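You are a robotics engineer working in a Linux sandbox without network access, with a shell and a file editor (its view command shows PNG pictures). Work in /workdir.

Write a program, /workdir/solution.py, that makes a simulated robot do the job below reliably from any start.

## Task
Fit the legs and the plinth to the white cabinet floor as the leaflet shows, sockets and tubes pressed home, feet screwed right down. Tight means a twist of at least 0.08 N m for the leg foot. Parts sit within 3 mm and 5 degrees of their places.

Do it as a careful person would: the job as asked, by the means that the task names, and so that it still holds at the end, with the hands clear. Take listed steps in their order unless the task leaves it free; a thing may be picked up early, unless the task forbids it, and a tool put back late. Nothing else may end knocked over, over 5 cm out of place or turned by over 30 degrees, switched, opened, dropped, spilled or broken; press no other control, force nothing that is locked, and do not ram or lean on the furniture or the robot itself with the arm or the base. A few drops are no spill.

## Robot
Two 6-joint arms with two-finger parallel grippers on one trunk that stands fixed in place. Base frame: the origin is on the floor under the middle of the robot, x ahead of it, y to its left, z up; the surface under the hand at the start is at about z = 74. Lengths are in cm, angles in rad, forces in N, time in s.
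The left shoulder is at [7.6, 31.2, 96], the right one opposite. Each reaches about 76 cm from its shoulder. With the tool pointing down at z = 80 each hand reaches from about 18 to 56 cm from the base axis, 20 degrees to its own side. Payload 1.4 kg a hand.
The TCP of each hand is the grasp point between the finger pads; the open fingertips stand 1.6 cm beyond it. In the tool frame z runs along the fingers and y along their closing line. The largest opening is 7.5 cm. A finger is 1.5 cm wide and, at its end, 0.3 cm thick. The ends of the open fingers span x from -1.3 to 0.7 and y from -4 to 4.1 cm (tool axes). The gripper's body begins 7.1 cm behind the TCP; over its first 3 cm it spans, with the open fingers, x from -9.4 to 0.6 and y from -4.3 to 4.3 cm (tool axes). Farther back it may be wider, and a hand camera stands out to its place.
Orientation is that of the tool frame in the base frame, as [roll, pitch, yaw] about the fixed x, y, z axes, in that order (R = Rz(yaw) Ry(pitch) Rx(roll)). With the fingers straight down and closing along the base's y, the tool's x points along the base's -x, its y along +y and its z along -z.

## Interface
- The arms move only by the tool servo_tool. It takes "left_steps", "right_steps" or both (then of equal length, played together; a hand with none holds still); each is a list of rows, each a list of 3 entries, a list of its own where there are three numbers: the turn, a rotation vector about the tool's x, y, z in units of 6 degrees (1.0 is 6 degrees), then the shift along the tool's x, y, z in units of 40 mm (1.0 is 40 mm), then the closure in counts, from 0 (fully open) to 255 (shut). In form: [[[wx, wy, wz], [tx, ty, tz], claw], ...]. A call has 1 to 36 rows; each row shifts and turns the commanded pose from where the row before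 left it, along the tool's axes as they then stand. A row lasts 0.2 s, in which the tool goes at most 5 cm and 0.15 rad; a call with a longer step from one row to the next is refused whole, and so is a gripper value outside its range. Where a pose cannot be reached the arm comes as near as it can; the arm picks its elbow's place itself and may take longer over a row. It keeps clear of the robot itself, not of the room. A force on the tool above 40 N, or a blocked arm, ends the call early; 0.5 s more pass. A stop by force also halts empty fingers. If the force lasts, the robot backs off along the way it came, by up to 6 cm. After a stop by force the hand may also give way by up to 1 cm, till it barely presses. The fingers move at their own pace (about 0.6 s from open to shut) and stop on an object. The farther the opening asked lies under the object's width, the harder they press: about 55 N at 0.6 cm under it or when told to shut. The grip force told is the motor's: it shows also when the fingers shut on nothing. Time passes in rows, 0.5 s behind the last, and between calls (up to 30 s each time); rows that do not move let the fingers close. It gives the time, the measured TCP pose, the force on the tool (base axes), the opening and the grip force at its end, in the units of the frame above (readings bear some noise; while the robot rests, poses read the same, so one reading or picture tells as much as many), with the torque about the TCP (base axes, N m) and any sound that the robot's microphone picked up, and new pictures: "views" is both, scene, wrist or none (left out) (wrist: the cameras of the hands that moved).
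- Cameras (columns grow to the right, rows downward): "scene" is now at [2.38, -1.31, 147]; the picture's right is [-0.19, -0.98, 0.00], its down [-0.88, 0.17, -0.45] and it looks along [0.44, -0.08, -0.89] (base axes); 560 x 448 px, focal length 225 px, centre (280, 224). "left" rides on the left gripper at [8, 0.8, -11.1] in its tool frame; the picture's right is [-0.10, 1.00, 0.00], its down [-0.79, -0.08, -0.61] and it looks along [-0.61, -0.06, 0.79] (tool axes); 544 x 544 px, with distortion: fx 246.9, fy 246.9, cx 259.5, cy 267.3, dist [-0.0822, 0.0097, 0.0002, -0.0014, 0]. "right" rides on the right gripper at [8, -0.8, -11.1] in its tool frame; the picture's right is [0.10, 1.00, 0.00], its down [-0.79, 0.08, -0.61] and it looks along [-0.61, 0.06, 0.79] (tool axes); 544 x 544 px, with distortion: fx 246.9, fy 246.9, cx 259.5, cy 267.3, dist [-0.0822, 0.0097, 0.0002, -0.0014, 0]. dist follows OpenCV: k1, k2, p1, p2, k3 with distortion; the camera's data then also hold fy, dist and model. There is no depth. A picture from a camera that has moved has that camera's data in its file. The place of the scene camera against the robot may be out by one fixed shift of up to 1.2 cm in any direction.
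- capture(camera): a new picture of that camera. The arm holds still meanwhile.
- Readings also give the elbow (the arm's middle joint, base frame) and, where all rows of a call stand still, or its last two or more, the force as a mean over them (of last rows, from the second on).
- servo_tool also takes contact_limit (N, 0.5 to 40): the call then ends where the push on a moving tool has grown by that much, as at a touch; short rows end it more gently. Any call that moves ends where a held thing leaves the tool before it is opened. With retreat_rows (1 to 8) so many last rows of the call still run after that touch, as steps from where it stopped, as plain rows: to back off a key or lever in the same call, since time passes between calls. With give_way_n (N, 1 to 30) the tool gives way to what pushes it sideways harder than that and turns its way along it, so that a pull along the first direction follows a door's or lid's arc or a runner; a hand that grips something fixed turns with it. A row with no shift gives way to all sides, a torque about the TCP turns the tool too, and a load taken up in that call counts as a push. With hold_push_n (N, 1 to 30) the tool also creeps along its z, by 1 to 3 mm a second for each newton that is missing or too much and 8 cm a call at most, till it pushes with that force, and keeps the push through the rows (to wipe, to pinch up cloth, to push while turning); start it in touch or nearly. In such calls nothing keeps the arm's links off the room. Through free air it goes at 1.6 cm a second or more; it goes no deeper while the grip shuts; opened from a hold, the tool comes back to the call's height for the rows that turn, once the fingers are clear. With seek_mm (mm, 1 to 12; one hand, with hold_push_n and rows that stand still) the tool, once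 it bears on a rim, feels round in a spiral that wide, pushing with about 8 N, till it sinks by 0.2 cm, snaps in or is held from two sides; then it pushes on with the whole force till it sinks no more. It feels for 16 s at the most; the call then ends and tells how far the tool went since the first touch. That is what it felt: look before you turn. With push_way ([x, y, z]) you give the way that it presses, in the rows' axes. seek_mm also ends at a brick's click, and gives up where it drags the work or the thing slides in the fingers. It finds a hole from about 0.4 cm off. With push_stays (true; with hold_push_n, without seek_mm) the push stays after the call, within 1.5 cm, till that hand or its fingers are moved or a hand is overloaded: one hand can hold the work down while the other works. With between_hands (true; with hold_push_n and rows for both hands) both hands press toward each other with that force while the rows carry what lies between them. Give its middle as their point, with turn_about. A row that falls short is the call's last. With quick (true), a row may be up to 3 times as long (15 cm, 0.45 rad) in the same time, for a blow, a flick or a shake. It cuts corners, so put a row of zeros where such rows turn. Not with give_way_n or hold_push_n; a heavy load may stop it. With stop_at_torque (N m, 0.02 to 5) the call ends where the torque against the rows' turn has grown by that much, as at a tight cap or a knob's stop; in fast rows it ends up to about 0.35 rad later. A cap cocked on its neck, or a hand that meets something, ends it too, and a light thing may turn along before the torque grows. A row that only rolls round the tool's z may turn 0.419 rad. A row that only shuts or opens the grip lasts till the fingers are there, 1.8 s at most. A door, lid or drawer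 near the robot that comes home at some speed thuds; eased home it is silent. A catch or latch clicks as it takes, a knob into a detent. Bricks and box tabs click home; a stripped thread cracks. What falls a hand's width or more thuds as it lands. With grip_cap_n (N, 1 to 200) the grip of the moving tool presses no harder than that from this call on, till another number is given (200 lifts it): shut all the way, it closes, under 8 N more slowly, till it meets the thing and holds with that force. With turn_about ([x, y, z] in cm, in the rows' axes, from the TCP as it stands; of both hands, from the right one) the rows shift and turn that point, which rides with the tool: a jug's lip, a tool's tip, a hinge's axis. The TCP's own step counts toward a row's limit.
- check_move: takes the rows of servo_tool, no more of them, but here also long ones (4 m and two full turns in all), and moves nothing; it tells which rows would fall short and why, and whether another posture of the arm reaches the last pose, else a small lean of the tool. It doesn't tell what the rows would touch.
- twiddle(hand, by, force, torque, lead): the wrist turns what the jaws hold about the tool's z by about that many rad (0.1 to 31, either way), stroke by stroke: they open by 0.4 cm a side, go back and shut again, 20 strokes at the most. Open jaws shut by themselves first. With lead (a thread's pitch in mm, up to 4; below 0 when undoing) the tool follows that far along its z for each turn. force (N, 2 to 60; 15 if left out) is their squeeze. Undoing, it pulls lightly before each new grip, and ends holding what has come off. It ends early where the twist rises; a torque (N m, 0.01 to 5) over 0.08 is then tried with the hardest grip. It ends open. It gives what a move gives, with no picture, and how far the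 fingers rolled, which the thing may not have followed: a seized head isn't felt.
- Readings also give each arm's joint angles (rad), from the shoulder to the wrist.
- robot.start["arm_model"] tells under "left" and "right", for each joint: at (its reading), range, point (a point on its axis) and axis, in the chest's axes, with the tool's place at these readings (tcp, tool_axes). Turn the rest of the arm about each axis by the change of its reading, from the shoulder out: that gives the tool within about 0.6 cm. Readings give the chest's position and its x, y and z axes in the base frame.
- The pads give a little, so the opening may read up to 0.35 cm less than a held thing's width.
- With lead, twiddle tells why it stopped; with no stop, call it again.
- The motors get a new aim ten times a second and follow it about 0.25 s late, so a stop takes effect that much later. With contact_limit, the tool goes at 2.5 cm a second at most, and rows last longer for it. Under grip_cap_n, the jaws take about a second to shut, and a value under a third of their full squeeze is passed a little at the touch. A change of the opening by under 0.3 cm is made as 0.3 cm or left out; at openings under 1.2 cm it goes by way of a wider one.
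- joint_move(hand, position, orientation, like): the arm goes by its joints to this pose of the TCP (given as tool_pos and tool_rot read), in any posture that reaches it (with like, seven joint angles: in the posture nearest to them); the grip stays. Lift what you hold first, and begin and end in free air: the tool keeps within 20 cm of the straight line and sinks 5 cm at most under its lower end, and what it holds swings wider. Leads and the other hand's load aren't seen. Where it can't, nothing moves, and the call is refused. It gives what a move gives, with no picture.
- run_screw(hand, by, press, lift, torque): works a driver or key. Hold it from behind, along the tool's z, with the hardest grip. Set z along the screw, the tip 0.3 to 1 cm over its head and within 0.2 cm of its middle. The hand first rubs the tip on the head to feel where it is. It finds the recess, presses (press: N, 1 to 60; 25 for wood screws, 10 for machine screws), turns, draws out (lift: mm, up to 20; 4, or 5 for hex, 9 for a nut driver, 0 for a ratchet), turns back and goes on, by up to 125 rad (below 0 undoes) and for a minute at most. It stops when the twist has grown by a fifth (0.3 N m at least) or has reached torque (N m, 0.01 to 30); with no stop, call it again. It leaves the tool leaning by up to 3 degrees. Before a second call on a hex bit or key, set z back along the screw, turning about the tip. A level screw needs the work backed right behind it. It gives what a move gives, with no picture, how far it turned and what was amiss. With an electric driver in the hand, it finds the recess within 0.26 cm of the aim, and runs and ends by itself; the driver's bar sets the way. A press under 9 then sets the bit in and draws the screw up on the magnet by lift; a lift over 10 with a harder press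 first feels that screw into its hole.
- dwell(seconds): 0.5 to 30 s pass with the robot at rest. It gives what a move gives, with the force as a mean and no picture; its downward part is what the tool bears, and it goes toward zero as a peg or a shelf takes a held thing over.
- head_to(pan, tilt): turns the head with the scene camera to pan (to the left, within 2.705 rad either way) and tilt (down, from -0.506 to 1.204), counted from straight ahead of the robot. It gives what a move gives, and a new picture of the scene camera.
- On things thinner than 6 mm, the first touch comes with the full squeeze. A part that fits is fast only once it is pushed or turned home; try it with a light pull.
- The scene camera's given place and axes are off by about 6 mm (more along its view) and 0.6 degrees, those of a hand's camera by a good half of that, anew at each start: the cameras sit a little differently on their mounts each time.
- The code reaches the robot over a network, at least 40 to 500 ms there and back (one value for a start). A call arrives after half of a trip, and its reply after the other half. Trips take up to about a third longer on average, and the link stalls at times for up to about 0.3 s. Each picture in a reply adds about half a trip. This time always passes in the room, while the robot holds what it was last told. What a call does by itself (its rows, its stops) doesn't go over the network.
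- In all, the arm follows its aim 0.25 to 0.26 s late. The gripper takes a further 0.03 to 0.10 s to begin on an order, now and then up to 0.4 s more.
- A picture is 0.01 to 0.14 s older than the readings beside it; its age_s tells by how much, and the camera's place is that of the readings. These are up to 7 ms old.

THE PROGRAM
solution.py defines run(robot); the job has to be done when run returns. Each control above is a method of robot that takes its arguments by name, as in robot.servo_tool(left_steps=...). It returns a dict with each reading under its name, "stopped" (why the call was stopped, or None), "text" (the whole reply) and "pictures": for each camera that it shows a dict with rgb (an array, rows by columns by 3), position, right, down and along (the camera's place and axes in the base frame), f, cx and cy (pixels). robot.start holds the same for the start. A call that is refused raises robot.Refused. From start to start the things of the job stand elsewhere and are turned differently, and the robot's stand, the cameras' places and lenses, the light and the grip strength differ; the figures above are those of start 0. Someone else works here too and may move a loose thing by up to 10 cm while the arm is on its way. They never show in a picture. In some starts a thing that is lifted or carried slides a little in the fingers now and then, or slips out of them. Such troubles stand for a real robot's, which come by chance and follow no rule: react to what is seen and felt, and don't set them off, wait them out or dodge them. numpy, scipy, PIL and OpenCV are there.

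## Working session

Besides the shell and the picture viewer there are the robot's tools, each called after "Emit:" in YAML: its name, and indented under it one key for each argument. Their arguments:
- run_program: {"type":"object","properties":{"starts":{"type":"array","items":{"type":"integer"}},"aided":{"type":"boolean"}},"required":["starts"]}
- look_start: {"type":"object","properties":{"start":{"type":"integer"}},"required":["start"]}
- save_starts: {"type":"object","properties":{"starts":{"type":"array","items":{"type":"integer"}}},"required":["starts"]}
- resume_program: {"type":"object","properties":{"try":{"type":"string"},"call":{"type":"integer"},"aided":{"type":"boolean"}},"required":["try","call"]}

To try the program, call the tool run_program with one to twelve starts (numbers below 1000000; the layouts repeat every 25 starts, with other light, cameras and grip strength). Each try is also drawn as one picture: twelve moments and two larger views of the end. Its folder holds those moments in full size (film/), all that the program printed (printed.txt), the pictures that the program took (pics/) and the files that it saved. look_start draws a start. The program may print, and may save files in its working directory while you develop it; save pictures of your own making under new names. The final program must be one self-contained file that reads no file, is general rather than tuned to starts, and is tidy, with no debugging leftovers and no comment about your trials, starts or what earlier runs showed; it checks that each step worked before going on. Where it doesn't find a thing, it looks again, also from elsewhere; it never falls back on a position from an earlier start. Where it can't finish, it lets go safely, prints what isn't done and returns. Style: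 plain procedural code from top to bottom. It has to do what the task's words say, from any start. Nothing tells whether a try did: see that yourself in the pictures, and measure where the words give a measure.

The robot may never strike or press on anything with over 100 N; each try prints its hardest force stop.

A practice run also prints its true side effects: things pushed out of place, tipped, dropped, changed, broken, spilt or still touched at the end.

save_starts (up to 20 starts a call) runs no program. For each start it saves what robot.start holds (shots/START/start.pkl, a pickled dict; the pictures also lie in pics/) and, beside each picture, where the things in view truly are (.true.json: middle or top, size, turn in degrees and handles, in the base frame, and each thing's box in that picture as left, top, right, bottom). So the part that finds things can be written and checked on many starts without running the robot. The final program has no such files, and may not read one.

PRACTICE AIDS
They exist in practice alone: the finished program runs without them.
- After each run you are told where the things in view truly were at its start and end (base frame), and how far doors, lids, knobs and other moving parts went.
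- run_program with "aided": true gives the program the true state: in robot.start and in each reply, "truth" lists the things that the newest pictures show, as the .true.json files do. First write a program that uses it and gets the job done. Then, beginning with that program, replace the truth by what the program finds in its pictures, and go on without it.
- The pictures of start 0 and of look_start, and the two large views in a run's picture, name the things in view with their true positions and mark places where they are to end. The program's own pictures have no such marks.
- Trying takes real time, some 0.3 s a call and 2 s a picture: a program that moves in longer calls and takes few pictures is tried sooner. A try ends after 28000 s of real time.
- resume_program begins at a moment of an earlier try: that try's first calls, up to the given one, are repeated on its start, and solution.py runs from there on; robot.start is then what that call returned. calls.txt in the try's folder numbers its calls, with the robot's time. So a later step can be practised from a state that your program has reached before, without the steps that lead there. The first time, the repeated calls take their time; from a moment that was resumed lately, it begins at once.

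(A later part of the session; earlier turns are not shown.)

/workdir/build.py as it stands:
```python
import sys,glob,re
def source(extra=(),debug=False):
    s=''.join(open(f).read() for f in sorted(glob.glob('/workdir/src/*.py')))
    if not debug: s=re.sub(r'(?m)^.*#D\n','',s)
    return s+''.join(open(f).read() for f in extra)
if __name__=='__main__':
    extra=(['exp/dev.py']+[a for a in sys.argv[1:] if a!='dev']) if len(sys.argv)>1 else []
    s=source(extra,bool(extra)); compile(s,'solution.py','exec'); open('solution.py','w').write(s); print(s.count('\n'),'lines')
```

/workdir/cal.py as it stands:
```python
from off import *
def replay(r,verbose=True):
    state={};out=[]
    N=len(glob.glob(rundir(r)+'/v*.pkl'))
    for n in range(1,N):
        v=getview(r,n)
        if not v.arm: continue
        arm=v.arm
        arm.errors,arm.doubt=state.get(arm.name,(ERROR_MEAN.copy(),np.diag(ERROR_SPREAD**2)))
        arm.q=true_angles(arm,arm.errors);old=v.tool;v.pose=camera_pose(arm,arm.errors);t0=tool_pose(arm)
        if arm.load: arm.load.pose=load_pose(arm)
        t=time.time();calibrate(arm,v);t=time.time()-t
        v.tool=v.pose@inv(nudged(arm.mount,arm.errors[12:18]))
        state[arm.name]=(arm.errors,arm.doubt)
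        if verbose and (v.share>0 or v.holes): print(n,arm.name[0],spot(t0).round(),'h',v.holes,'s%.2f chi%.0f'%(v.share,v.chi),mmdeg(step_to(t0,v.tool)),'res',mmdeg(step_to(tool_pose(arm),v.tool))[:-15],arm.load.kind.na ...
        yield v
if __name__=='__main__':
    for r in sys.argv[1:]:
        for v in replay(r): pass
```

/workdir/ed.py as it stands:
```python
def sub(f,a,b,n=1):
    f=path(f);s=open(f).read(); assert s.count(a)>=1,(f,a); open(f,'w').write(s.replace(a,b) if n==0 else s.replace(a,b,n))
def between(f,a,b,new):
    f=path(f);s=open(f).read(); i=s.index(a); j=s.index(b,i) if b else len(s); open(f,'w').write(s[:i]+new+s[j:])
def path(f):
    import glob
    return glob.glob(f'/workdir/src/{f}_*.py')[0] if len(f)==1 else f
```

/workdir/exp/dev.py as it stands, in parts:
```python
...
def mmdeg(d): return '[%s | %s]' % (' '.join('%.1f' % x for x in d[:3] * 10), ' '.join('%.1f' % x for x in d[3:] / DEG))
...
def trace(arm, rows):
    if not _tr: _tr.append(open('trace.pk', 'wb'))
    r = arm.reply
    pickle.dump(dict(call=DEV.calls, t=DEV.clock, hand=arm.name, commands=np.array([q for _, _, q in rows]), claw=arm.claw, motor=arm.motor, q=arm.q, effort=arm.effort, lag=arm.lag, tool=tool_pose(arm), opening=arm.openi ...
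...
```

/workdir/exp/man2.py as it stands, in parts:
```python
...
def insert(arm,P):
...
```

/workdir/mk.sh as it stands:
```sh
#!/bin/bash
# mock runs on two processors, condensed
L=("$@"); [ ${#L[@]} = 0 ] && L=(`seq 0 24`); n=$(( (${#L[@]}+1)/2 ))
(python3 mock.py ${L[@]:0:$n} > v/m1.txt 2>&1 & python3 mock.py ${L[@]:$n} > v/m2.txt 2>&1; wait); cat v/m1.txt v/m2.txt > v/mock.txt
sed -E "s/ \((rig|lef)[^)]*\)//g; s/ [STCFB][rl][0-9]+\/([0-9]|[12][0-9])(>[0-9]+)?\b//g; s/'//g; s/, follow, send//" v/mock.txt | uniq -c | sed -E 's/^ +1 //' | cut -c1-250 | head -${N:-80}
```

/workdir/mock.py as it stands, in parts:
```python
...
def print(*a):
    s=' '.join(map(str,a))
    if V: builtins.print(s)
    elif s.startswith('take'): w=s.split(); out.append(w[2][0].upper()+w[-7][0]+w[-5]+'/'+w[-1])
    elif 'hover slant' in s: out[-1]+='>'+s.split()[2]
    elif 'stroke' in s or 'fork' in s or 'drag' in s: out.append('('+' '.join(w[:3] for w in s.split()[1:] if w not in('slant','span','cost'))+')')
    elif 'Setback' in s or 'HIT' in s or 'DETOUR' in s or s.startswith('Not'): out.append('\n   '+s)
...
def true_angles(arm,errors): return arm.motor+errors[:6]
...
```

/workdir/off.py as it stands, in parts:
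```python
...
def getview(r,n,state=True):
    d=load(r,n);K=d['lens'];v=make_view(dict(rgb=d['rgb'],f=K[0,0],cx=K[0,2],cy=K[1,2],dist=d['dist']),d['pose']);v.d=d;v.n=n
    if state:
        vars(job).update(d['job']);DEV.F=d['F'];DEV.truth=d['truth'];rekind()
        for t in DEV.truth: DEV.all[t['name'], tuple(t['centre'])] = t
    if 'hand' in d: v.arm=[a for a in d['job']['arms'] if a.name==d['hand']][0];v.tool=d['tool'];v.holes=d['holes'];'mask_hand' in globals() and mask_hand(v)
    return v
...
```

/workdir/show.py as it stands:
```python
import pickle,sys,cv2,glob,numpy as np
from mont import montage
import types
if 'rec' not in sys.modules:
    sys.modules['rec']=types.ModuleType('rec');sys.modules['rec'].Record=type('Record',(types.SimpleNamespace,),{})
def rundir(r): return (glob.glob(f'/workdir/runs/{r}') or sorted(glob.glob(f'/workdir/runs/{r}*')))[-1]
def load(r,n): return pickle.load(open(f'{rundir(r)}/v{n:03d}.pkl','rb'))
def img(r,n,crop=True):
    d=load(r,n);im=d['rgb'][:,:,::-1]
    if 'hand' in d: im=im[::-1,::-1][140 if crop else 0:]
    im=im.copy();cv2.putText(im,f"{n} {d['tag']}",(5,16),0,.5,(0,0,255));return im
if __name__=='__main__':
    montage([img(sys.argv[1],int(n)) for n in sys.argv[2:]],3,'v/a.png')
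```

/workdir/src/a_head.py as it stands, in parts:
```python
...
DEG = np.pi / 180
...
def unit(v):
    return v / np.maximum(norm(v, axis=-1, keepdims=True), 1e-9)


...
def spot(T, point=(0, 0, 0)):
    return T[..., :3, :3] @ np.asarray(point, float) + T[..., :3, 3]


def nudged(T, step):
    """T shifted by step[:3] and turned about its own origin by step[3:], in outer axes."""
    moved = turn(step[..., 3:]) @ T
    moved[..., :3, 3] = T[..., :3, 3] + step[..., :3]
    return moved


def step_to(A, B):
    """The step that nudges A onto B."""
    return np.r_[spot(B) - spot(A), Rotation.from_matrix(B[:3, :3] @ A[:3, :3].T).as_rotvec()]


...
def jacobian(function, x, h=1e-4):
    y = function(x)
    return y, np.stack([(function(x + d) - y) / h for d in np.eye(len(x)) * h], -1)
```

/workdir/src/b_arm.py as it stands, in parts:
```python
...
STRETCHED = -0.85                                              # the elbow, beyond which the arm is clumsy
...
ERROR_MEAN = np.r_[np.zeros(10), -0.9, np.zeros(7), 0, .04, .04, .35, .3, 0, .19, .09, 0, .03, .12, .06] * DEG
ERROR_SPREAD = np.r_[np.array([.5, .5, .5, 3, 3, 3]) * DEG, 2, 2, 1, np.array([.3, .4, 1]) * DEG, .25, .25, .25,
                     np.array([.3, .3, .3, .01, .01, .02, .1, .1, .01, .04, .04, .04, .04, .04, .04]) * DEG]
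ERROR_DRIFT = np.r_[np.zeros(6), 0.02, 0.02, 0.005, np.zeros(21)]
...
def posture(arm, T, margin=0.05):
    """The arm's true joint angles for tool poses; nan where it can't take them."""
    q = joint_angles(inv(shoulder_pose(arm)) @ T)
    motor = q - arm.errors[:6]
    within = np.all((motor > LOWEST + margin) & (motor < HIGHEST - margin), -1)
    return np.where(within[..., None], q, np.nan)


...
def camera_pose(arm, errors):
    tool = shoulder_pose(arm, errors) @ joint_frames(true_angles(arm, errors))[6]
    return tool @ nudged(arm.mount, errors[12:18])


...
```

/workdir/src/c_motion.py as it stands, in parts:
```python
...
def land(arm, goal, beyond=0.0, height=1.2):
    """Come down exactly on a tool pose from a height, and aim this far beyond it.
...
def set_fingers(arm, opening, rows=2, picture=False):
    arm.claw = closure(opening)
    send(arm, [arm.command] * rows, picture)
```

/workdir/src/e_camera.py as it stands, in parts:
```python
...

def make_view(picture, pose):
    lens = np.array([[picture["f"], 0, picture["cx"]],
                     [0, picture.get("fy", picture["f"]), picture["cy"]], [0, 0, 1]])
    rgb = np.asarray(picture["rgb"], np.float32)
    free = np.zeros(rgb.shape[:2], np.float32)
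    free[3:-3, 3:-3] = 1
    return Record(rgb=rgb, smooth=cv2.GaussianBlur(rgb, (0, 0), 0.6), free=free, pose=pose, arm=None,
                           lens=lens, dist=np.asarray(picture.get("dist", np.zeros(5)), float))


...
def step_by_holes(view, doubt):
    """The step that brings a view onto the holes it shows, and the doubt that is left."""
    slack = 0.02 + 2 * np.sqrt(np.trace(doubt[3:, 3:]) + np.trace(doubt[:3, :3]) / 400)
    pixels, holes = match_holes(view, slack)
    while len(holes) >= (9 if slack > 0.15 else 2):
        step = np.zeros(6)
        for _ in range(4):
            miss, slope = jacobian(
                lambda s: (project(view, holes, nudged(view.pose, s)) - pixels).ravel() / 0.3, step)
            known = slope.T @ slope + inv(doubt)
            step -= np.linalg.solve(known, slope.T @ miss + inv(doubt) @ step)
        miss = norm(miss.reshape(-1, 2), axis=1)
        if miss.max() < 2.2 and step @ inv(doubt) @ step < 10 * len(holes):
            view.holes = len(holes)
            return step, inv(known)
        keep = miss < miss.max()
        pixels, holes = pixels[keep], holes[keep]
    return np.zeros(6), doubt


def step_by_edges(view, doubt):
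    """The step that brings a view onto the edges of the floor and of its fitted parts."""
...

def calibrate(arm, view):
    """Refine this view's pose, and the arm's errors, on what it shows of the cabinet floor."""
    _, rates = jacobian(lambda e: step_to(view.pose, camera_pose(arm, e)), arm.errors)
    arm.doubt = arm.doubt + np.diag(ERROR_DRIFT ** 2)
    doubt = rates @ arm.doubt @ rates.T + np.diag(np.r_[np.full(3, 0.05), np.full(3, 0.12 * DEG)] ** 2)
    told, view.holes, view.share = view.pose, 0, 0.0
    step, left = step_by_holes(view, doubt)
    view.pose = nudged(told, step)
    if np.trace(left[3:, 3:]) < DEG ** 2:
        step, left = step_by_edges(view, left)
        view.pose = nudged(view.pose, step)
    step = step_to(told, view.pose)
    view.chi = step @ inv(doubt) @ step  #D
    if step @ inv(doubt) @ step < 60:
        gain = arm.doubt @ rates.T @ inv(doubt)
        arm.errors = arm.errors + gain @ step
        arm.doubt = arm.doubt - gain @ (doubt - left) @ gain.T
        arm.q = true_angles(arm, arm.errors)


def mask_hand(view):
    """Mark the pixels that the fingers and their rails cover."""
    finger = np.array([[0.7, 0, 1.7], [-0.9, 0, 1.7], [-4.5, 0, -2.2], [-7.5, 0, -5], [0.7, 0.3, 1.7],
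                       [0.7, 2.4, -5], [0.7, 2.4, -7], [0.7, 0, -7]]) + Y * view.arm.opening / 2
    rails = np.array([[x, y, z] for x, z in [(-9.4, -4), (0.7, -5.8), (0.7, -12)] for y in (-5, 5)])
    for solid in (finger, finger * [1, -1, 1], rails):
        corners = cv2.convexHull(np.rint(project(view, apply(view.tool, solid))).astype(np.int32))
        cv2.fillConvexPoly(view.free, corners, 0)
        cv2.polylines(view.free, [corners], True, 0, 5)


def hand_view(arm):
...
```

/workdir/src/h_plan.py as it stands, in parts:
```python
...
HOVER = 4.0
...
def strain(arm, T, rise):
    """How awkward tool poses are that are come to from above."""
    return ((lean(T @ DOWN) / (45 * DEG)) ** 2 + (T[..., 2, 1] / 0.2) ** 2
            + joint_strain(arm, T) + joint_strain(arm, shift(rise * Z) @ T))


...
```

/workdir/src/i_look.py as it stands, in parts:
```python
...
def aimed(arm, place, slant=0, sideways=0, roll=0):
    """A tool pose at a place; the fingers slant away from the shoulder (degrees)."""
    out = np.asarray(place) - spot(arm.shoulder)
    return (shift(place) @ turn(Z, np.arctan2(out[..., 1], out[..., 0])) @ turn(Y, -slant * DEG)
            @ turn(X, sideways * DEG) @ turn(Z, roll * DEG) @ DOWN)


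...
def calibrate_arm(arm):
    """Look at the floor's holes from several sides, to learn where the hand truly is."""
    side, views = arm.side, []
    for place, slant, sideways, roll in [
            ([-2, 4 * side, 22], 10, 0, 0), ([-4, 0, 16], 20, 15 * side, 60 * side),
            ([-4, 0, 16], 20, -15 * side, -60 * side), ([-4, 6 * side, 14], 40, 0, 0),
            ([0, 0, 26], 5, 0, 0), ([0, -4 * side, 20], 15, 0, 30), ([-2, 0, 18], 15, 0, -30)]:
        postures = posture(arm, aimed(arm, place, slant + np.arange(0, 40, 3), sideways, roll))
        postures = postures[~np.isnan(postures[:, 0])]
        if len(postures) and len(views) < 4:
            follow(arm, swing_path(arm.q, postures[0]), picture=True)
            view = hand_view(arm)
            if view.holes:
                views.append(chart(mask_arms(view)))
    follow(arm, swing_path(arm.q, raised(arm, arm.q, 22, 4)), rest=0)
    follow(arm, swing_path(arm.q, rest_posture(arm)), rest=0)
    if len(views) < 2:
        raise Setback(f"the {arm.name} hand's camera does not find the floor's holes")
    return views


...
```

```bash
cd /workdir && cat ed.py && cat src/j_hand.py && sed -n 140,290p src/h_plan.py
```

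```text
def sub(f,a,b,n=1):
    f=path(f);s=open(f).read(); assert s.count(a)>=1,(f,a); open(f,'w').write(s.replace(a,b) if n==0 else s.replace(a,b,n))
def between(f,a,b,new):
    f=path(f);s=open(f).read(); i=s.index(a); j=s.index(b,i) if b else len(s); open(f,'w').write(s[:i]+new+s[j:])
def path(f):
    import glob
    return glob.glob(f'/workdir/src/{f}_*.py')[0] if len(f)==1 else f
# ---------------------------------------------------------------- handling parts

def load_pose(arm):
    return tool_pose(arm) @ arm.grip


def holds(arm):
    return abs(arm.opening + 0.08 - arm.width) < min(0.4, arm.width / 2)


def take(plan):
    """Pick a part up as planned; False if a close look calls for a new plan."""
    arm, thing, before = plan.arm, plan.thing, plan.thing.pose
    print(f'take {thing.kind.name} {middle(thing).round()} {arm.name} slant {lean(plan.pick @ DOWN) / DEG:.0f} moves {plan.moves} cost {plan.cost:.0f}')  #D
    arm.claw = closure(plan.opening)
    travel(arm, shift(HOVER * Z) @ plan.pick, picture=True)
    if not close_look(arm, thing):
        return False
    change = step_to(before, thing.pose)[3:]
    if thing.kind.symmetry > 4:
        change -= before[:3, 2] * (before[:3, 2] @ change)
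    pick = shift(middle(thing)) @ turn(change) @ shift(-spot(before, thing.kind.middle)) @ plan.pick
    land(arm, pick, height=HOVER)
    set_fingers(arm, 0, 4)
    print(f'  shut {arm.opening}', mmdeg(step_to(pick, tool_pose(arm))))  #D
    job.things.remove(thing)
    arm.width, arm.grip = plan.width, shift(spot(inv(tool_pose(arm)) @ pick) * [1, 0, 1]) @ plan.grip
    if not holds(arm):
        set_fingers(arm, plan.opening, 3)
        raise Setback(f"the fingers missed the {thing.kind.name}")
    arm.load = thing
    follow(arm, upward_path(arm, HOVER), rest=0)
    return True


def let_go(arm, rise=HOVER):
    """Open the fingers and draw the hand up, ready for a picture."""
    thing = arm.load
    thing.pose, arm.load = load_pose(arm), None
    job.things.append(thing)
    set_fingers(arm, arm.width + 1.3, 3)
    follow(arm, upward_path(arm, rise), picture=True)


def hold_over(arm, place, rise):
    """Carry the load to this height over a place, and see how it sits in the fingers."""
    travel(arm, shift(rise * Z) @ place @ inv(arm.grip), picture=True)
    if not holds(arm):
        raise Setback(f"the {arm.load.kind.name} slipped in the fingers")
    look_in_hand(arm)


def put_down(arm, place):
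    thing = arm.load
    land(arm, place @ inv(arm.grip), 0.2)
    let_go(arm)
    thing.pose = place


def set_aside(arm):
    """Put the load down wherever that is easiest."""
    follow(arm, upward_path(arm, 2), rest=0)
    places = PLINTH_STANDS if arm.load.kind is PLINTH else way_stations(arm.load)
    poses, arm.width = places @ inv(arm.grip), arm.opening + 0.08
    place = places[with_crowding(strain(arm, poses, HOVER), arm, poses, arm.width + 1.3, all_but(arm.load)).argmin()]
    hold_over(arm, place, HOVER)
    put_down(arm, place)


def drag_nearer(plan):
    """Move a far part with the shut fingertips, and find it again."""
    arm, thing, before = plan.arm, plan.thing, middle(plan.thing)
    print(f'drag {thing.kind.name} {before.round()} by {(spot(plan.poses[-1]) - spot(plan.poses[0]))[:2].round()} turn {step_to(np.eye(4), plan.motion)[5] / DEG:.0f} slant {lean(plan.poses[0] @ DOWN) / DEG:.0f} cost {plan.cost:.0f}')  #D
    arm.claw = closure(3)
    travel(arm, shift(HOVER * Z) @ plan.poses[0], picture=True)
    if close_look(arm, thing):
        poses, arm.claw = shift(middle(thing) - before) @ plan.poses, closure(0)
        land(arm, poses[0], height=HOVER)
        print('    landed', mmdeg(step_to(poses[0], tool_pose(arm))), arm.motor)  #D
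        path = posture(arm, np.concatenate([nudged(a, np.outer([1 / 3, 2 / 3, 1], step_to(a, b)))
                                            for a, b in zip(poses, poses[1:])]), -0.1)
        follow(arm, path[~np.isnan(path[:, 0])], rest=1)
        thing.pose = plan.motion @ thing.pose
        follow(arm, upward_path(arm, HOVER), rest=0)
        print('    dragged', versus(thing.kind, thing.pose))  #D
        survey([], (before + 2 * middle(thing)) / 3, 11)


def bring(kind, goals):
    """Bring one of the loose parts of a kind over one of the goals; gives the arm and that goal."""
    candidates = [thing for thing in loose(kind) if norm((middle(thing) - spot(goals[0]))[:2]) < 6] or loose(kind)
    for _ in range(10):
        plans = [plan_carry(thing, goals) for thing in candidates]
        drags = [plan_drag(thing) for thing in candidates] if all(plan.cost > TOUCH_COST for plan in plans) else []
        plan = min(plans + drags, key=lambda plan: plan.cost, default=Record(cost=np.inf))
        if np.isinf(plan.cost):
            raise Setback(f"there is no {kind.name} that can be taken")
        candidates = [plan.thing]
        if plan in drags:
            drag_nearer(plan)
            candidates = loose(kind)
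        elif take(plan):
            hold_over(plan.arm, plan.place, kind.entry + 2 if plan.moves == 1 else HOVER)
            if plan.moves == 1:
                print(f'  hover slant {lean(tool_pose(plan.arm) @ DOWN) / DEG:.0f} v{DEV.n - 1} q', plan.arm.motor)  #D
                return plan.arm, plan.place
            put_down(plan.arm, plan.place)
    raise Setback(f"the {kind.name} can't be brought to its place")


def push(arm, forces, point, pose=None, picture=False):
    """Press down at a point of the tool, with one force a row, on the way to a pose."""
    q = arm.q if pose is None else posture(arm, pose, -0.05)
    q = np.where(np.isnan(q), arm.q, q)
    commands = []
    for force in forces:
        arm.effort = effort_for(arm, q, force, point)
        commands.append(motor_command(arm, q, np.clip((q - arm.q) / 0.005, -1, 1), arm.effort))
    picture = picture or DEV.pics  #D
    send(arm, commands, picture)


def best_aim(misses):
    """The shift from its reckoned place at which a hole most likely is, after these misses."""
    grid = plane_grid(*[np.linspace(-0.5, 0.5, 41)] * 2, 0).reshape(-1, 3)
    chance = (1 + (norm(grid, axis=1) / 0.13) ** 2) ** -2.5
    for miss in misses:
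        chance *= 1 - 0.85 * np.exp(-(norm((grid - miss)[:, :2], axis=1) / 0.09) ** 2)
    return grid[chance.argmax()]


    """How near the open hand comes to things at and above these poses; infinite where it runs into one."""
    gaps = np.minimum(*(arm_gaps(arm, posture(arm, shift(lift * Z) @ T, -0.1), opening, things) for lift in (0, HOVER)))
    least = gaps.min(0)
    cost = 3 * np.sum(np.maximum(1 - gaps / 1.3, 0) ** 2, 0) + TOUCH_COST * (least < 0.08) * (1.1 - least)
    return np.where(least > -0.4, cost, np.inf)


def with_crowding(costs, arm, T, opening, things):
    """The costs of tool poses, with their crowding added."""
    costs, open_to = costs.copy(), np.isfinite(costs)
    if open_to.any():
        costs[open_to] += crowding(arm, T[open_to], np.broadcast_to(opening, costs.shape)[open_to], things)
    return costs


def reach_costs(kind, places, rise):
    """The strain of every grasp at every place, by place, arm and grasp."""
    costs = np.full((len(places), 2, len(kind.grasps.poses)), np.inf, np.float32)
    upward = np.einsum("pa,gab->pgb", places[:, 2, :3], kind.grasps.poses[:, :3, :3], optimize=True)
    p, g = np.nonzero((upward[..., 2] < -0.45) & (abs(upward[..., 1]) < 0.3))
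    for a, arm in enumerate(job.arms):
        costs[p, a, g] = strain(arm, places[p] @ kind.grasps.poses[g], rise)
    return costs


def way_stations(thing):
    """Poses in which a part may be put down on the way, to be taken anew."""
    others = [other for other in job.things if other is not thing]
    spots = np.array([[x, 0, FLOOR_TOP] for x in (-8, -1.5, 5)])
    spots = list(spots[gaps_to(others, spots[:, None] + Z, 4.0).min(0, initial=4) > 1.5])
    grid = plane_grid(np.arange(-14, 20, 2), np.arange(-56, 57, 2), 0).reshape(-1, 3)
    room = gaps_to(others + job.bench[1:], grid[:, None] + Z, 4.5).min(0)
    for arm in job.arms:
        merit = np.where(room > 0.5, room - 0.2 * norm(grid - spot(arm.shoulder, [38, 0, -22]), axis=1), -np.inf)
        for _ in range(2):
            if merit.max() > -np.inf:
                spots.append(grid[merit.argmax()])
                merit[norm(grid - spots[-1], axis=1) < 8] = -np.inf
    rests = [pose for lie in thing.kind.lies[:thing.kind.rests] for pose in resting(thing.kind, lie, 30)]
    return np.array([shift(place) @ rest for place in spots for rest in rests]).reshape(-1, 4, 4)


def plan_carry(thing, goals):
    """The first move of the easiest way to bring a part to one of its goals.

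    A tube that lies on its side may be taken askew: the closing fingers swing it round.
    The crowding at a place is first guessed, and worked out only once the way leads there.
    """
    kind, grasps, guess = thing.kind, thing.kind.grasps, 4.0
    upright = abs(thing.pose[2, 2]) > 0.95
    skews = [0, -20, 20, -40, 40] if kind is TUBE else [0]
    twists = np.array(range(0, 360, max(360 // kind.symmetry, 30)) if upright else skews) * DEG
    starts = thing.pose @ turn(Z, twists) if upright else spun(kind, thing.pose, twists / DEG)
    askew = abs(twists) * (not upright)
    stations = way_stations(thing)
    places = np.concatenate([starts, goals, stations])
    role = np.repeat(["start", "goal", "station"], [len(starts), len(goals), len(stations)])
    costs = guess + np.concatenate([
        reach_costs(kind, starts, HOVER), np.where(grasps.fitting, 2 * reach_costs(kind, goals, kind.entry + 2), np.inf),
        reach_costs(kind, stations, HOVER)])
    costs[:len(starts)] += (askew / (8 * DEG))[:, None, None]
    checked = np.zeros(len(places), bool)
    while True:
        to_go = np.where(role == "goal", 0, np.inf)
        for _ in range(4):
            onward = costs + np.float32(np.where(role == "start", np.inf, to_go))[:, None, None]
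            total = costs + np.float32(onward.min(0) + MOVE_COST + grasps.drawbacks)
            to_go = np.where(role == "goal", 0, total.min((1, 2)))
        way, moves = [to_go[:len(starts)].argmin()], []
        if np.isinf(to_go[way[0]]):
            return Record(thing=thing, cost=np.inf)
        while role[way[-1]] != "goal":
            moves.append(np.unravel_index(total[way[-1]].argmin(), total.shape[1:]))
            way.append(onward[(slice(None),) + moves[-1]].argmin())
        if checked[way].all():
            break
        for p in (p for p in way if not checked[p]):
            checked[p] = True
            costs[p] -= guess
            stages = [(grasps.widths + 1, make_thing(kind, places[p]))] + [(7.5, thing)] * int(p < len(starts) and askew[p] > 0)
            for opening, itself in stages:
                costs[p] = [with_crowding(row, arm, places[p] @ grasps.poses, opening, all_but(thing) + [itself])
                            for arm, row in zip(job.arms, costs[p])]
    arm, grasp, width = job.arms[moves[0][0]], grasps.poses[moves[0][1]], grasps.widths[moves[0][1]]
    pick = places[way[0]] @ grasp
    openings = np.full(5, 7.5) if askew[way[0]] else width + np.linspace(2.2, 1, 5)
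    opening = openings[crowding(arm, np.array([pick] * 5), openings, all_but(thing) + [thing]).argmin()]
    return Record(thing=thing, cost=to_go[way[0]], moves=len(moves), arm=arm, pick=pick, grip=inv(grasp),
                  width=width, opening=opening, place=places[way[1]])


def hardship(thing, motion):
    """How hard a part would be to take after this motion."""
    moved, grasps = make_thing(thing.kind, motion @ thing.pose), thing.kind.grasps
    costs = [with_crowding(row, arm, moved.pose @ grasps.poses, grasps.widths + 1.5, all_but(thing) + [moved])
             for arm, row in zip(job.arms, reach_costs(thing.kind, moved.pose[None], HOVER)[0])]
    edges = apply(moved.pose, thing.kind.edges[:, :3])
    out = min(norm((edges - spot(arm.shoulder))[:, :2], axis=1).min() for arm in job.arms)
    return min(np.min(costs), 20) + 0.2 * max(out - 58, 0) ** 2


def tube_drags(tube, inward):
    """A lying tube is drawn along by a push on its crest, or swung round by its near end."""
    axis = tube.pose[:3, 2] * np.sign(tube.pose[:3, 2] @ inward)
    angle = np.arcsin(np.cross(axis, inward)[2])
    behind, pivot = np.sign(angle) * np.cross(axis, Z), shift(middle(tube) - 2 * axis)
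    for share in (1, 0.6):
        yield Record(tips=middle(tube) + np.outer([2, 3], axis) + 0.1 * behind + 0.8 * Z, drawbacks=[5, 6], on_top=True,
                     motions=shift(np.outer(np.linspace(0, 7 * share, 7), axis)))
        swings = pivot @ turn(Z, np.linspace(0, share * angle, 7)) @ inv(pivot)
        yield Record(tips=middle(tube) + np.outer([2.5, 3.4], axis) + 2.9 * behind, drawbacks=[0, 3], on_top=False,
                     motions=swings)


def hooking_drags(thing, inward):
    """Other parts are hooked by a rim or a side."""
    bottom = apply(thing.pose, thing.kind.edges[:, :3])[:, 2].min()
    behind, aside, height = (a.ravel() for a in np.meshgrid(np.arange(-4, 6, 0.5), np.arange(-3, 3.1, 1.5), [0.6, 1.2, 1.8]))
    for length, swerve in product([10, 7, 4], range(-100, 101, 25)):
        way = spot(turn(Z, swerve * DEG), inward)
        tips = middle(thing) * [1, 1, 0] + np.c_[-behind, aside, height + bottom] @ [way, np.cross(Z, way), Z]
        ahead = distance(thing.kind.shape, apply(inv(thing.pose), tips[:, None] + np.outer(np.arange(0, 2.6, 0.1), way)))
        biting = (ahead[:, 0] > 0.6) & (ahead.min(1) < -0.1)
        yield Record(tips=tips[biting], drawbacks=(aside ** 2 + 2 * height ** 2)[biting], on_top=False,
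                     motions=shift(np.outer(np.linspace(0, length, 7), way)))


def plan_drag(thing):
    """The easiest stroke of the shut fingertips that moves a far part to where it can be taken."""
    arm = min(job.arms, key=lambda arm: norm(middle(thing) - spot(arm.shoulder)))
    inward = (spot(arm.shoulder) - middle(thing)) * [1, 1, 0]
    edges, others = apply(thing.pose, thing.kind.edges[::3, :3]) + 0.5 * Z, all_but(thing)
    slant, roll = (a.ravel() for a in np.meshgrid(np.arange(20, 81, 5), [0, -45, 45, -75, 75, -100, 100]))
    best, now = Record(thing=thing, cost=np.inf), hardship(thing, np.eye(4))
    drags = tube_drags if thing.kind is TUBE and abs(thing.pose[2, 2]) < 0.5 else hooking_drags
    for drag in drags(thing, unit(inward)) if norm(inward) > 56 else ():
        drawback = 30 + hardship(thing, drag.motions[-2]) - now
        if drawback > min(best.cost, 25) or gaps_to(others, apply(drag.motions[1:], edges), 0).min() < 0.2:
            continue
        moves = apply(drag.motions, drag.tips) - drag.tips
        hands = aimed(arm, drag.tips[:, None], slant, 0, roll) @ shift(-1.6 * Z)
        poses = (shift(moves)[:, :, None] @ hands).reshape(len(moves), -1, 4, 4)
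        costs = drawback + np.add.outer(drag.drawbacks, (slant / 45) ** 2 + (roll / 60) ** 2).ravel()
        for k, weight in [(0, 0.5), (3, 0.05), (6, 0.05)]:
            costs += weight * (joint_strain(arm, poses[k]) + joint_strain(arm, shift(HOVER * Z) @ poses[k]))
            costs = with_crowding(costs, arm, poses[k], 0, others + [thing] * (k == 0 and not drag.on_top))
        if costs.min(initial=np.inf) < best.cost:
            best = Record(thing=thing, cost=costs.min(), arm=arm, poses=poses[:, costs.argmin()], motion=drag.motions[-2])
    return best
```

```bash
cd /workdir && cp -r src src_bak8 && cat > /tmp/p.py <<'EOF'
import sys; sys.path.insert(0,'/workdir')
from ed import *
sub('i','''        postures = posture(arm, aimed(arm, place, slant + np.arange(0, 40, 3), sideways, roll))
        postures = postures[~np.isnan(postures[:, 0])]
''','''        inward, more = unit((spot(arm.shoulder) - place) * [1, 1, 0]), np.arange(20)
        postures = posture(arm, aimed(arm, place + np.outer(more, inward), slant + 2 * more, sideways, roll))
        postures = postures[postures[:, 2] > STRETCHED + 0.15]
''')
sub('i','''            if view.holes:
                views''','''            if view.holes >= SURE_HOLES:
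                views''')
sub('i','''    postures = postures[~np.isnan(postures[:, 0])]
    return postures[arm_gaps''','''    postures = postures[postures[:, 2] > STRETCHED]
    return postures[arm_gaps''')
sub('e','''        if miss.max() < 2.2 and step @ inv(doubt) @ step < 10 * len(holes):
            view.holes = len(holes)
            return step, inv(known)
''','''        if miss.max() < 2.2:
            if len(holes) < SURE_HOLES and step @ inv(doubt) @ step > 10 * len(holes):
                break
            view.holes = len(holes)
            return step, inv(known)
''')
sub('e','''def make_view(''','''SURE_HOLES = 6


def make_view(''')
between('e','def calibrate(','def mask_hand','''def calibrate(arm, view):
    """Refine this view's pose, and the arm's errors, on what it shows of the cabinet floor.

    Where the holes belie what was learnt before, that is put in doubt again.
    """
    told = view.pose
    _, rates = jacobian(lambda e: step_to(told, camera_pose(arm, e)), arm.errors)
    noise = np.diag(np.r_[np.full(3, 0.05), np.full(3, 0.12 * DEG)] ** 2)
    trials = []
    for drift in (ERROR_DRIFT, 0.3 * ERROR_SPREAD):
        unknown, view.holes = arm.doubt + np.diag(drift ** 2), 0
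        doubt = rates @ unknown @ rates.T + noise
        step, left = step_by_holes(view, doubt)
        trials.append((view.holes * (step @ inv(doubt) @ step < 60), unknown, doubt, step, left))
    belied = trials[1][0] >= max(trials[0][0] + 3, SURE_HOLES)
    view.holes, arm.doubt, doubt, step, left = trials[int(belied)]
    view.pose, view.share = nudged(told, step), 0.0
    if belied: print('  BELIED', arm.name, view.holes, mmdeg(step))  #D
    if np.trace(left[3:, 3:]) < DEG ** 2:
        step, left = step_by_edges(view, left)
        view.pose = nudged(view.pose, step)
    step = step_to(told, view.pose)
    view.chi = step @ inv(doubt) @ step  #D
    if step @ inv(doubt) @ step < 60:
        gain = arm.doubt @ rates.T @ inv(doubt)
        arm.errors = arm.errors + gain @ step
        arm.doubt = arm.doubt - gain @ (doubt - left) @ gain.T
        arm.q = true_angles(arm, arm.errors)


''')
sub('j','''    land(arm, pick, height=HOVER)
    set_fingers(arm, 0, 4)''','''    if np.isinf(strain(arm, pick, HOVER)):
        return False
    land(arm, pick, height=HOVER)
    set_fingers(arm, 0, 4)''')
EOF
python3 /tmp/p.py && python3 cal.py 027_start7 | head -24 | cut -c1-150; for s in 0 2 3 9 13; do python3 cal.py 024_start$s | grep -c BELIED; done
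```

```text
2 l [-4.  1. 18.] h 11 s0.94 chi5 [-13.1 -3.6 -6.5 | -4.6 0.5 2.4] res [-0.0 -0.2 -0.4 | 
3 l [-4.  0. 16.] h 0 s0.75 chi19 [-0.8 -10.0 5.1 | -0.7 -1.2 -0.4] res [0.1 -0.3 0.1 |  
  BELIED left 11 [4.2 -1.3 10.2 | -1.3 -0.9 -0.0]
4 l [-4.  6. 13.] h 11 s0.94 chi10 [4.6 -2.9 12.9 | -1.2 -0.8 0.0] res [0.0 -0.0 0.2 | 
  BELIED left 8 [2.8 0.6 16.8 | -3.2 -2.7 0.1]
5 l [-2. -0. 16.] h 8 s0.96 chi34 [3.9 -1.4 25.2 | -3.2 -2.8 0.2] res [0.1 -0.0 -0.0 | 
6 r [-3. -4. 22.] h 14 s0.97 chi1 [6.0 0.0 -2.1 | 0.8 -1.9 -1.2] res [-0.1 -0.0 -0.1 |  
7 r [-4. -0. 16.] h 12 s0.95 chi3 [1.8 -2.2 1.6 | -0.2 -0.3 -0.2] res [0.1 -0.0 0.2 |  
8 r [-4.  0. 16.] h 7 s0.96 chi1 [-0.2 0.1 0.4 | -0.2 -0.1 -0.0] res [-0.1 -0.0 0.1  
9 r [-4. -6. 14.] h 11 s0.96 chi1 [-0.3 -0.0 0.8 | 0.0 0.0 0.0] res [-0.1 0.1 0.2 
10 r [-12. -44.  20.] h 3 s0.96 chi2 [-2.1 1.6 -0.9 | 0.1 0.0 -0.1] res [-0.0 0.2 -0.0  
11 r [-19. -37.  24.] h 0 s0.91 chi2 [1.2 0.3 -1.4 | 0.2 -0.0 -0.0] res [0.4 0.1 0.0 | 
12 r [  2. -45.  20.] h 3 s0.88 chi1 [-0.4 -0.4 -0.4 | -0.1 0.0 0.0] res [-0.1 -0.1 -0.1  
13 r [  0. -34.  18.] h 4 s0.93 chi1 [-1.0 -0.3 -0.3 | -0.0 0.0 -0.0] res [-0.4 -0.1 -0.3  
14 l [-5. 53. 27.] h 0 s0.45 chi0 [-0.0 0.0 0.0 | 0.0 -0.0 0.0] res [-0.0 0.0 0.0  
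15 l [ 3. 43. 27.] h 0 s0.33 chi0 [0.0 0.0 0.0 | -0.0 0.0 -0.0] res [0.0 0.0 0.0 | 
16 l [ 9. 31. 20.] h 0 s0.27 chi0 [0.0 0.0 0.0 | -0.0 0.0 -0.0] res [0.0 0.0 0.0 | 
18 l [-2. 42. 12.] h 0 s0.51 chi1 [-2.0 -0.6 -0.3 | -0.1 0.1 0.1] res [-0.0 -0.0 0.0  
19 l [11. 26. 13.] h 0 s0.16 chi0 [0.0 0.0 0.0 | -0.0 -0.0 0.0] res [0.0 0.0 0.0 | 
21 r [-7.  2.  9.] h 4 s0.98 chi2 [-0.3 0.3 0.1 | 0.1 0.0 0.1] res [-0.0 0.1 0.0 plinth clip
22 r [ 17. -34.   6.] h 2 s0.84 chi2 [-0.9 -0.2 -0.2 | 0.0 0.0 0.1] res [-0.4 0.2 0.1 
23 r [ 12. -38.  18.] h 2 s0.88 chi1 [0.5 -0.4 -0.2 | -0.1 -0.0 -0.0] res [0.2 -0.3 -0.2 |  
25 r [  8. -27.  12.] h 4 s0.83 chi2 [-0.9 -0.0 -0.2 | 0.0 0.0 0.1] res [-0.5 0.0 -0.3  
26 r [  7. -26.  21.] h 8 s0.89 chi2 [0.8 -0.5 0.2 | 0.0 -0.0 -0.0] res [0.3 -0.4 0.0 | 
0
0
0
0
0
```

```bash
cd /workdir && cat > /tmp/q.py <<'EOF'
exec(open('off.py').read())
for r,order in [('027_start7',[4,3,14,15,16,18,19,2,1,5]),('024_start7',[1,2,3,4,5])]:
  st=(ERROR_MEAN.copy(),np.diag(ERROR_SPREAD**2))
  for n in order:
    v=getview(r,n);arm=v.arm
    if arm.name!='left': continue
    arm.errors,arm.doubt=st;arm.q=true_angles(arm,arm.errors);v.pose=camera_pose(arm,arm.errors);t0=v.pose
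    calibrate(arm,v);st=(arm.errors,arm.doubt)
    print(n,v.holes,'%.2f %.0f'%(v.share,v.chi),mmdeg(step_to(t0,v.pose)),arm.motor, arm.errors[:6]/DEG)
EOF
python3 /tmp/q.py | cut -c1-190
```

```text
4 11 0.94 4 [-8.2 -10.8 -0.1 | -5.2 -0.6 2.6] [-0.68  0.98 -0.69  0.63 -0.    0.08] [ 0.04 -0.12 -0.1  -3.38 -1.44 -4.09]
3 8 0.96 3 [-1.5 2.5 -0.6 | 0.5 0.0 0.3] [-0.75  1.1  -0.99  0.79 -0.26  1.13] [-0.03 -0.12 -0.14 -3.42 -0.9  -4.48]
14 0 0.93 5 [3.5 -2.6 3.4 | 0.5 -0.4 0.1] [ 0.09  0.64 -0.62  1.3   0.04  0.89] [-0.14 -0.38 -0.11 -3.59 -0.81 -5.03]
15 0 0.92 1 [0.3 -0.6 0.4 | -0.1 -0.1 -0.0] [-0.13  0.74 -0.7   1.15  0.07  1.37] [-0.15 -0.42 -0.15 -3.44 -0.86 -5.11]
16 3 0.90 2 [-1.0 -1.2 -0.6 | 0.0 0.1 0.0] [-0.31  0.99 -0.8   0.84  0.06  1.25] [-0.14 -0.37 -0.07 -3.61 -0.82 -5.03]
18 0 0.00 0 [0.0 0.0 0.0 | 0.0 0.0 0.0] [-0.15  0.61  0.16  0.34  0.07  1.12] [-0.14 -0.37 -0.07 -3.61 -0.82 -5.03]
19 2 0.94 10 [-2.8 2.3 -2.2 | 0.1 0.0 0.1] [-0.3   1.13 -0.82  0.56  0.01  0.13] [-0.1   0.01 -0.21 -4.04 -0.8  -4.76]
  BELIED left 11 [-6.8 5.1 -15.2 | 1.8 1.6 0.1]
2 11 0.94 17 [-6.6 5.7 -15.2 | 1.7 1.7 0.0] [-0.79  1.   -0.83  0.72  0.26 -1.06] [-0.11  0.17 -0.12 -2.03 -0.75 -4.74]
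1 0 0.21 0 [0.0 0.0 0.0 | 0.0 0.0 0.0] [-0.71  1.12 -1.29  0.93 -0.03 -0.01] [-0.11  0.17 -0.12 -2.03 -0.75 -4.74]
5 0 0.20 0 [0.0 0.0 0.0 | 0.0 0.0 0.0] [-0.78  1.22 -1.16  0.78  0.02  0.57] [-0.11  0.17 -0.12 -2.03 -0.75 -4.74]
1 0 0.00 0 [0.0 0.0 0.0 | 0.0 0.0 0.0] [-0.71  1.08 -1.17  0.85 -0.03 -0.  ] [0. 0. 0. 0. 0. 0.]
2 10 0.94 5 [-7.4 -11.7 8.3 | -6.5 -1.1 2.3] [-0.79  0.99 -0.84  0.72  0.26 -1.06] [ 0.01 -0.09 -0.09 -3.88 -1.43 -4.33]
3 9 0.94 3 [4.0 1.0 2.2 | 0.6 0.1 0.3] [-0.75  1.08 -0.9   0.75 -0.26  1.14] [-0.05 -0.13 -0.1  -3.64 -0.94 -4.58]
4 12 0.93 7 [1.8 -1.9 1.3 | 0.1 -0.2 -0.0] [-0.69  0.96 -0.62  0.61  0.01  0.08] [-0.17 -0.26 -0.44 -3.08 -0.69 -5.04]
5 8 0.96 5 [-1.1 1.0 -0.9 | -0.0 0.1 0.1] [-0.79  1.11 -1.01  0.7   0.03  0.58] [-0.24 -0.29 -0.68 -2.87 -0.45 -5.3 ]
```

```bash
cd /workdir && timeout 560 ./mk.sh 1 7 | cut -c1-200 | tail -20; python3 build.py dev
```

```text
1 [44.5  1. ]  
     DETOUR right -0.4 robots trunk gap 0.3 at 2/39 [-18. -24.   6.] [  5. -11.  14.] [ 0.7  0.2  1.   0.6 -0.8  1.8] [ 0.3  0.4  0.3  0.1  0.3 -0.3]>45 18s/1242
7 [ 54.5 -14. ]  (leg tub [26 34. 2.] by [-3 6.] tur 0 65 27) () (leg tub [24 40. 2.] by [-3 6.] tur 0 60 30) () (leg tub [20 24. 2.] by [-3 -3. tur 0 55 31) () (leg tub [22 45. 2.] by [-3 6.] tur 0 5
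2475 lines
```

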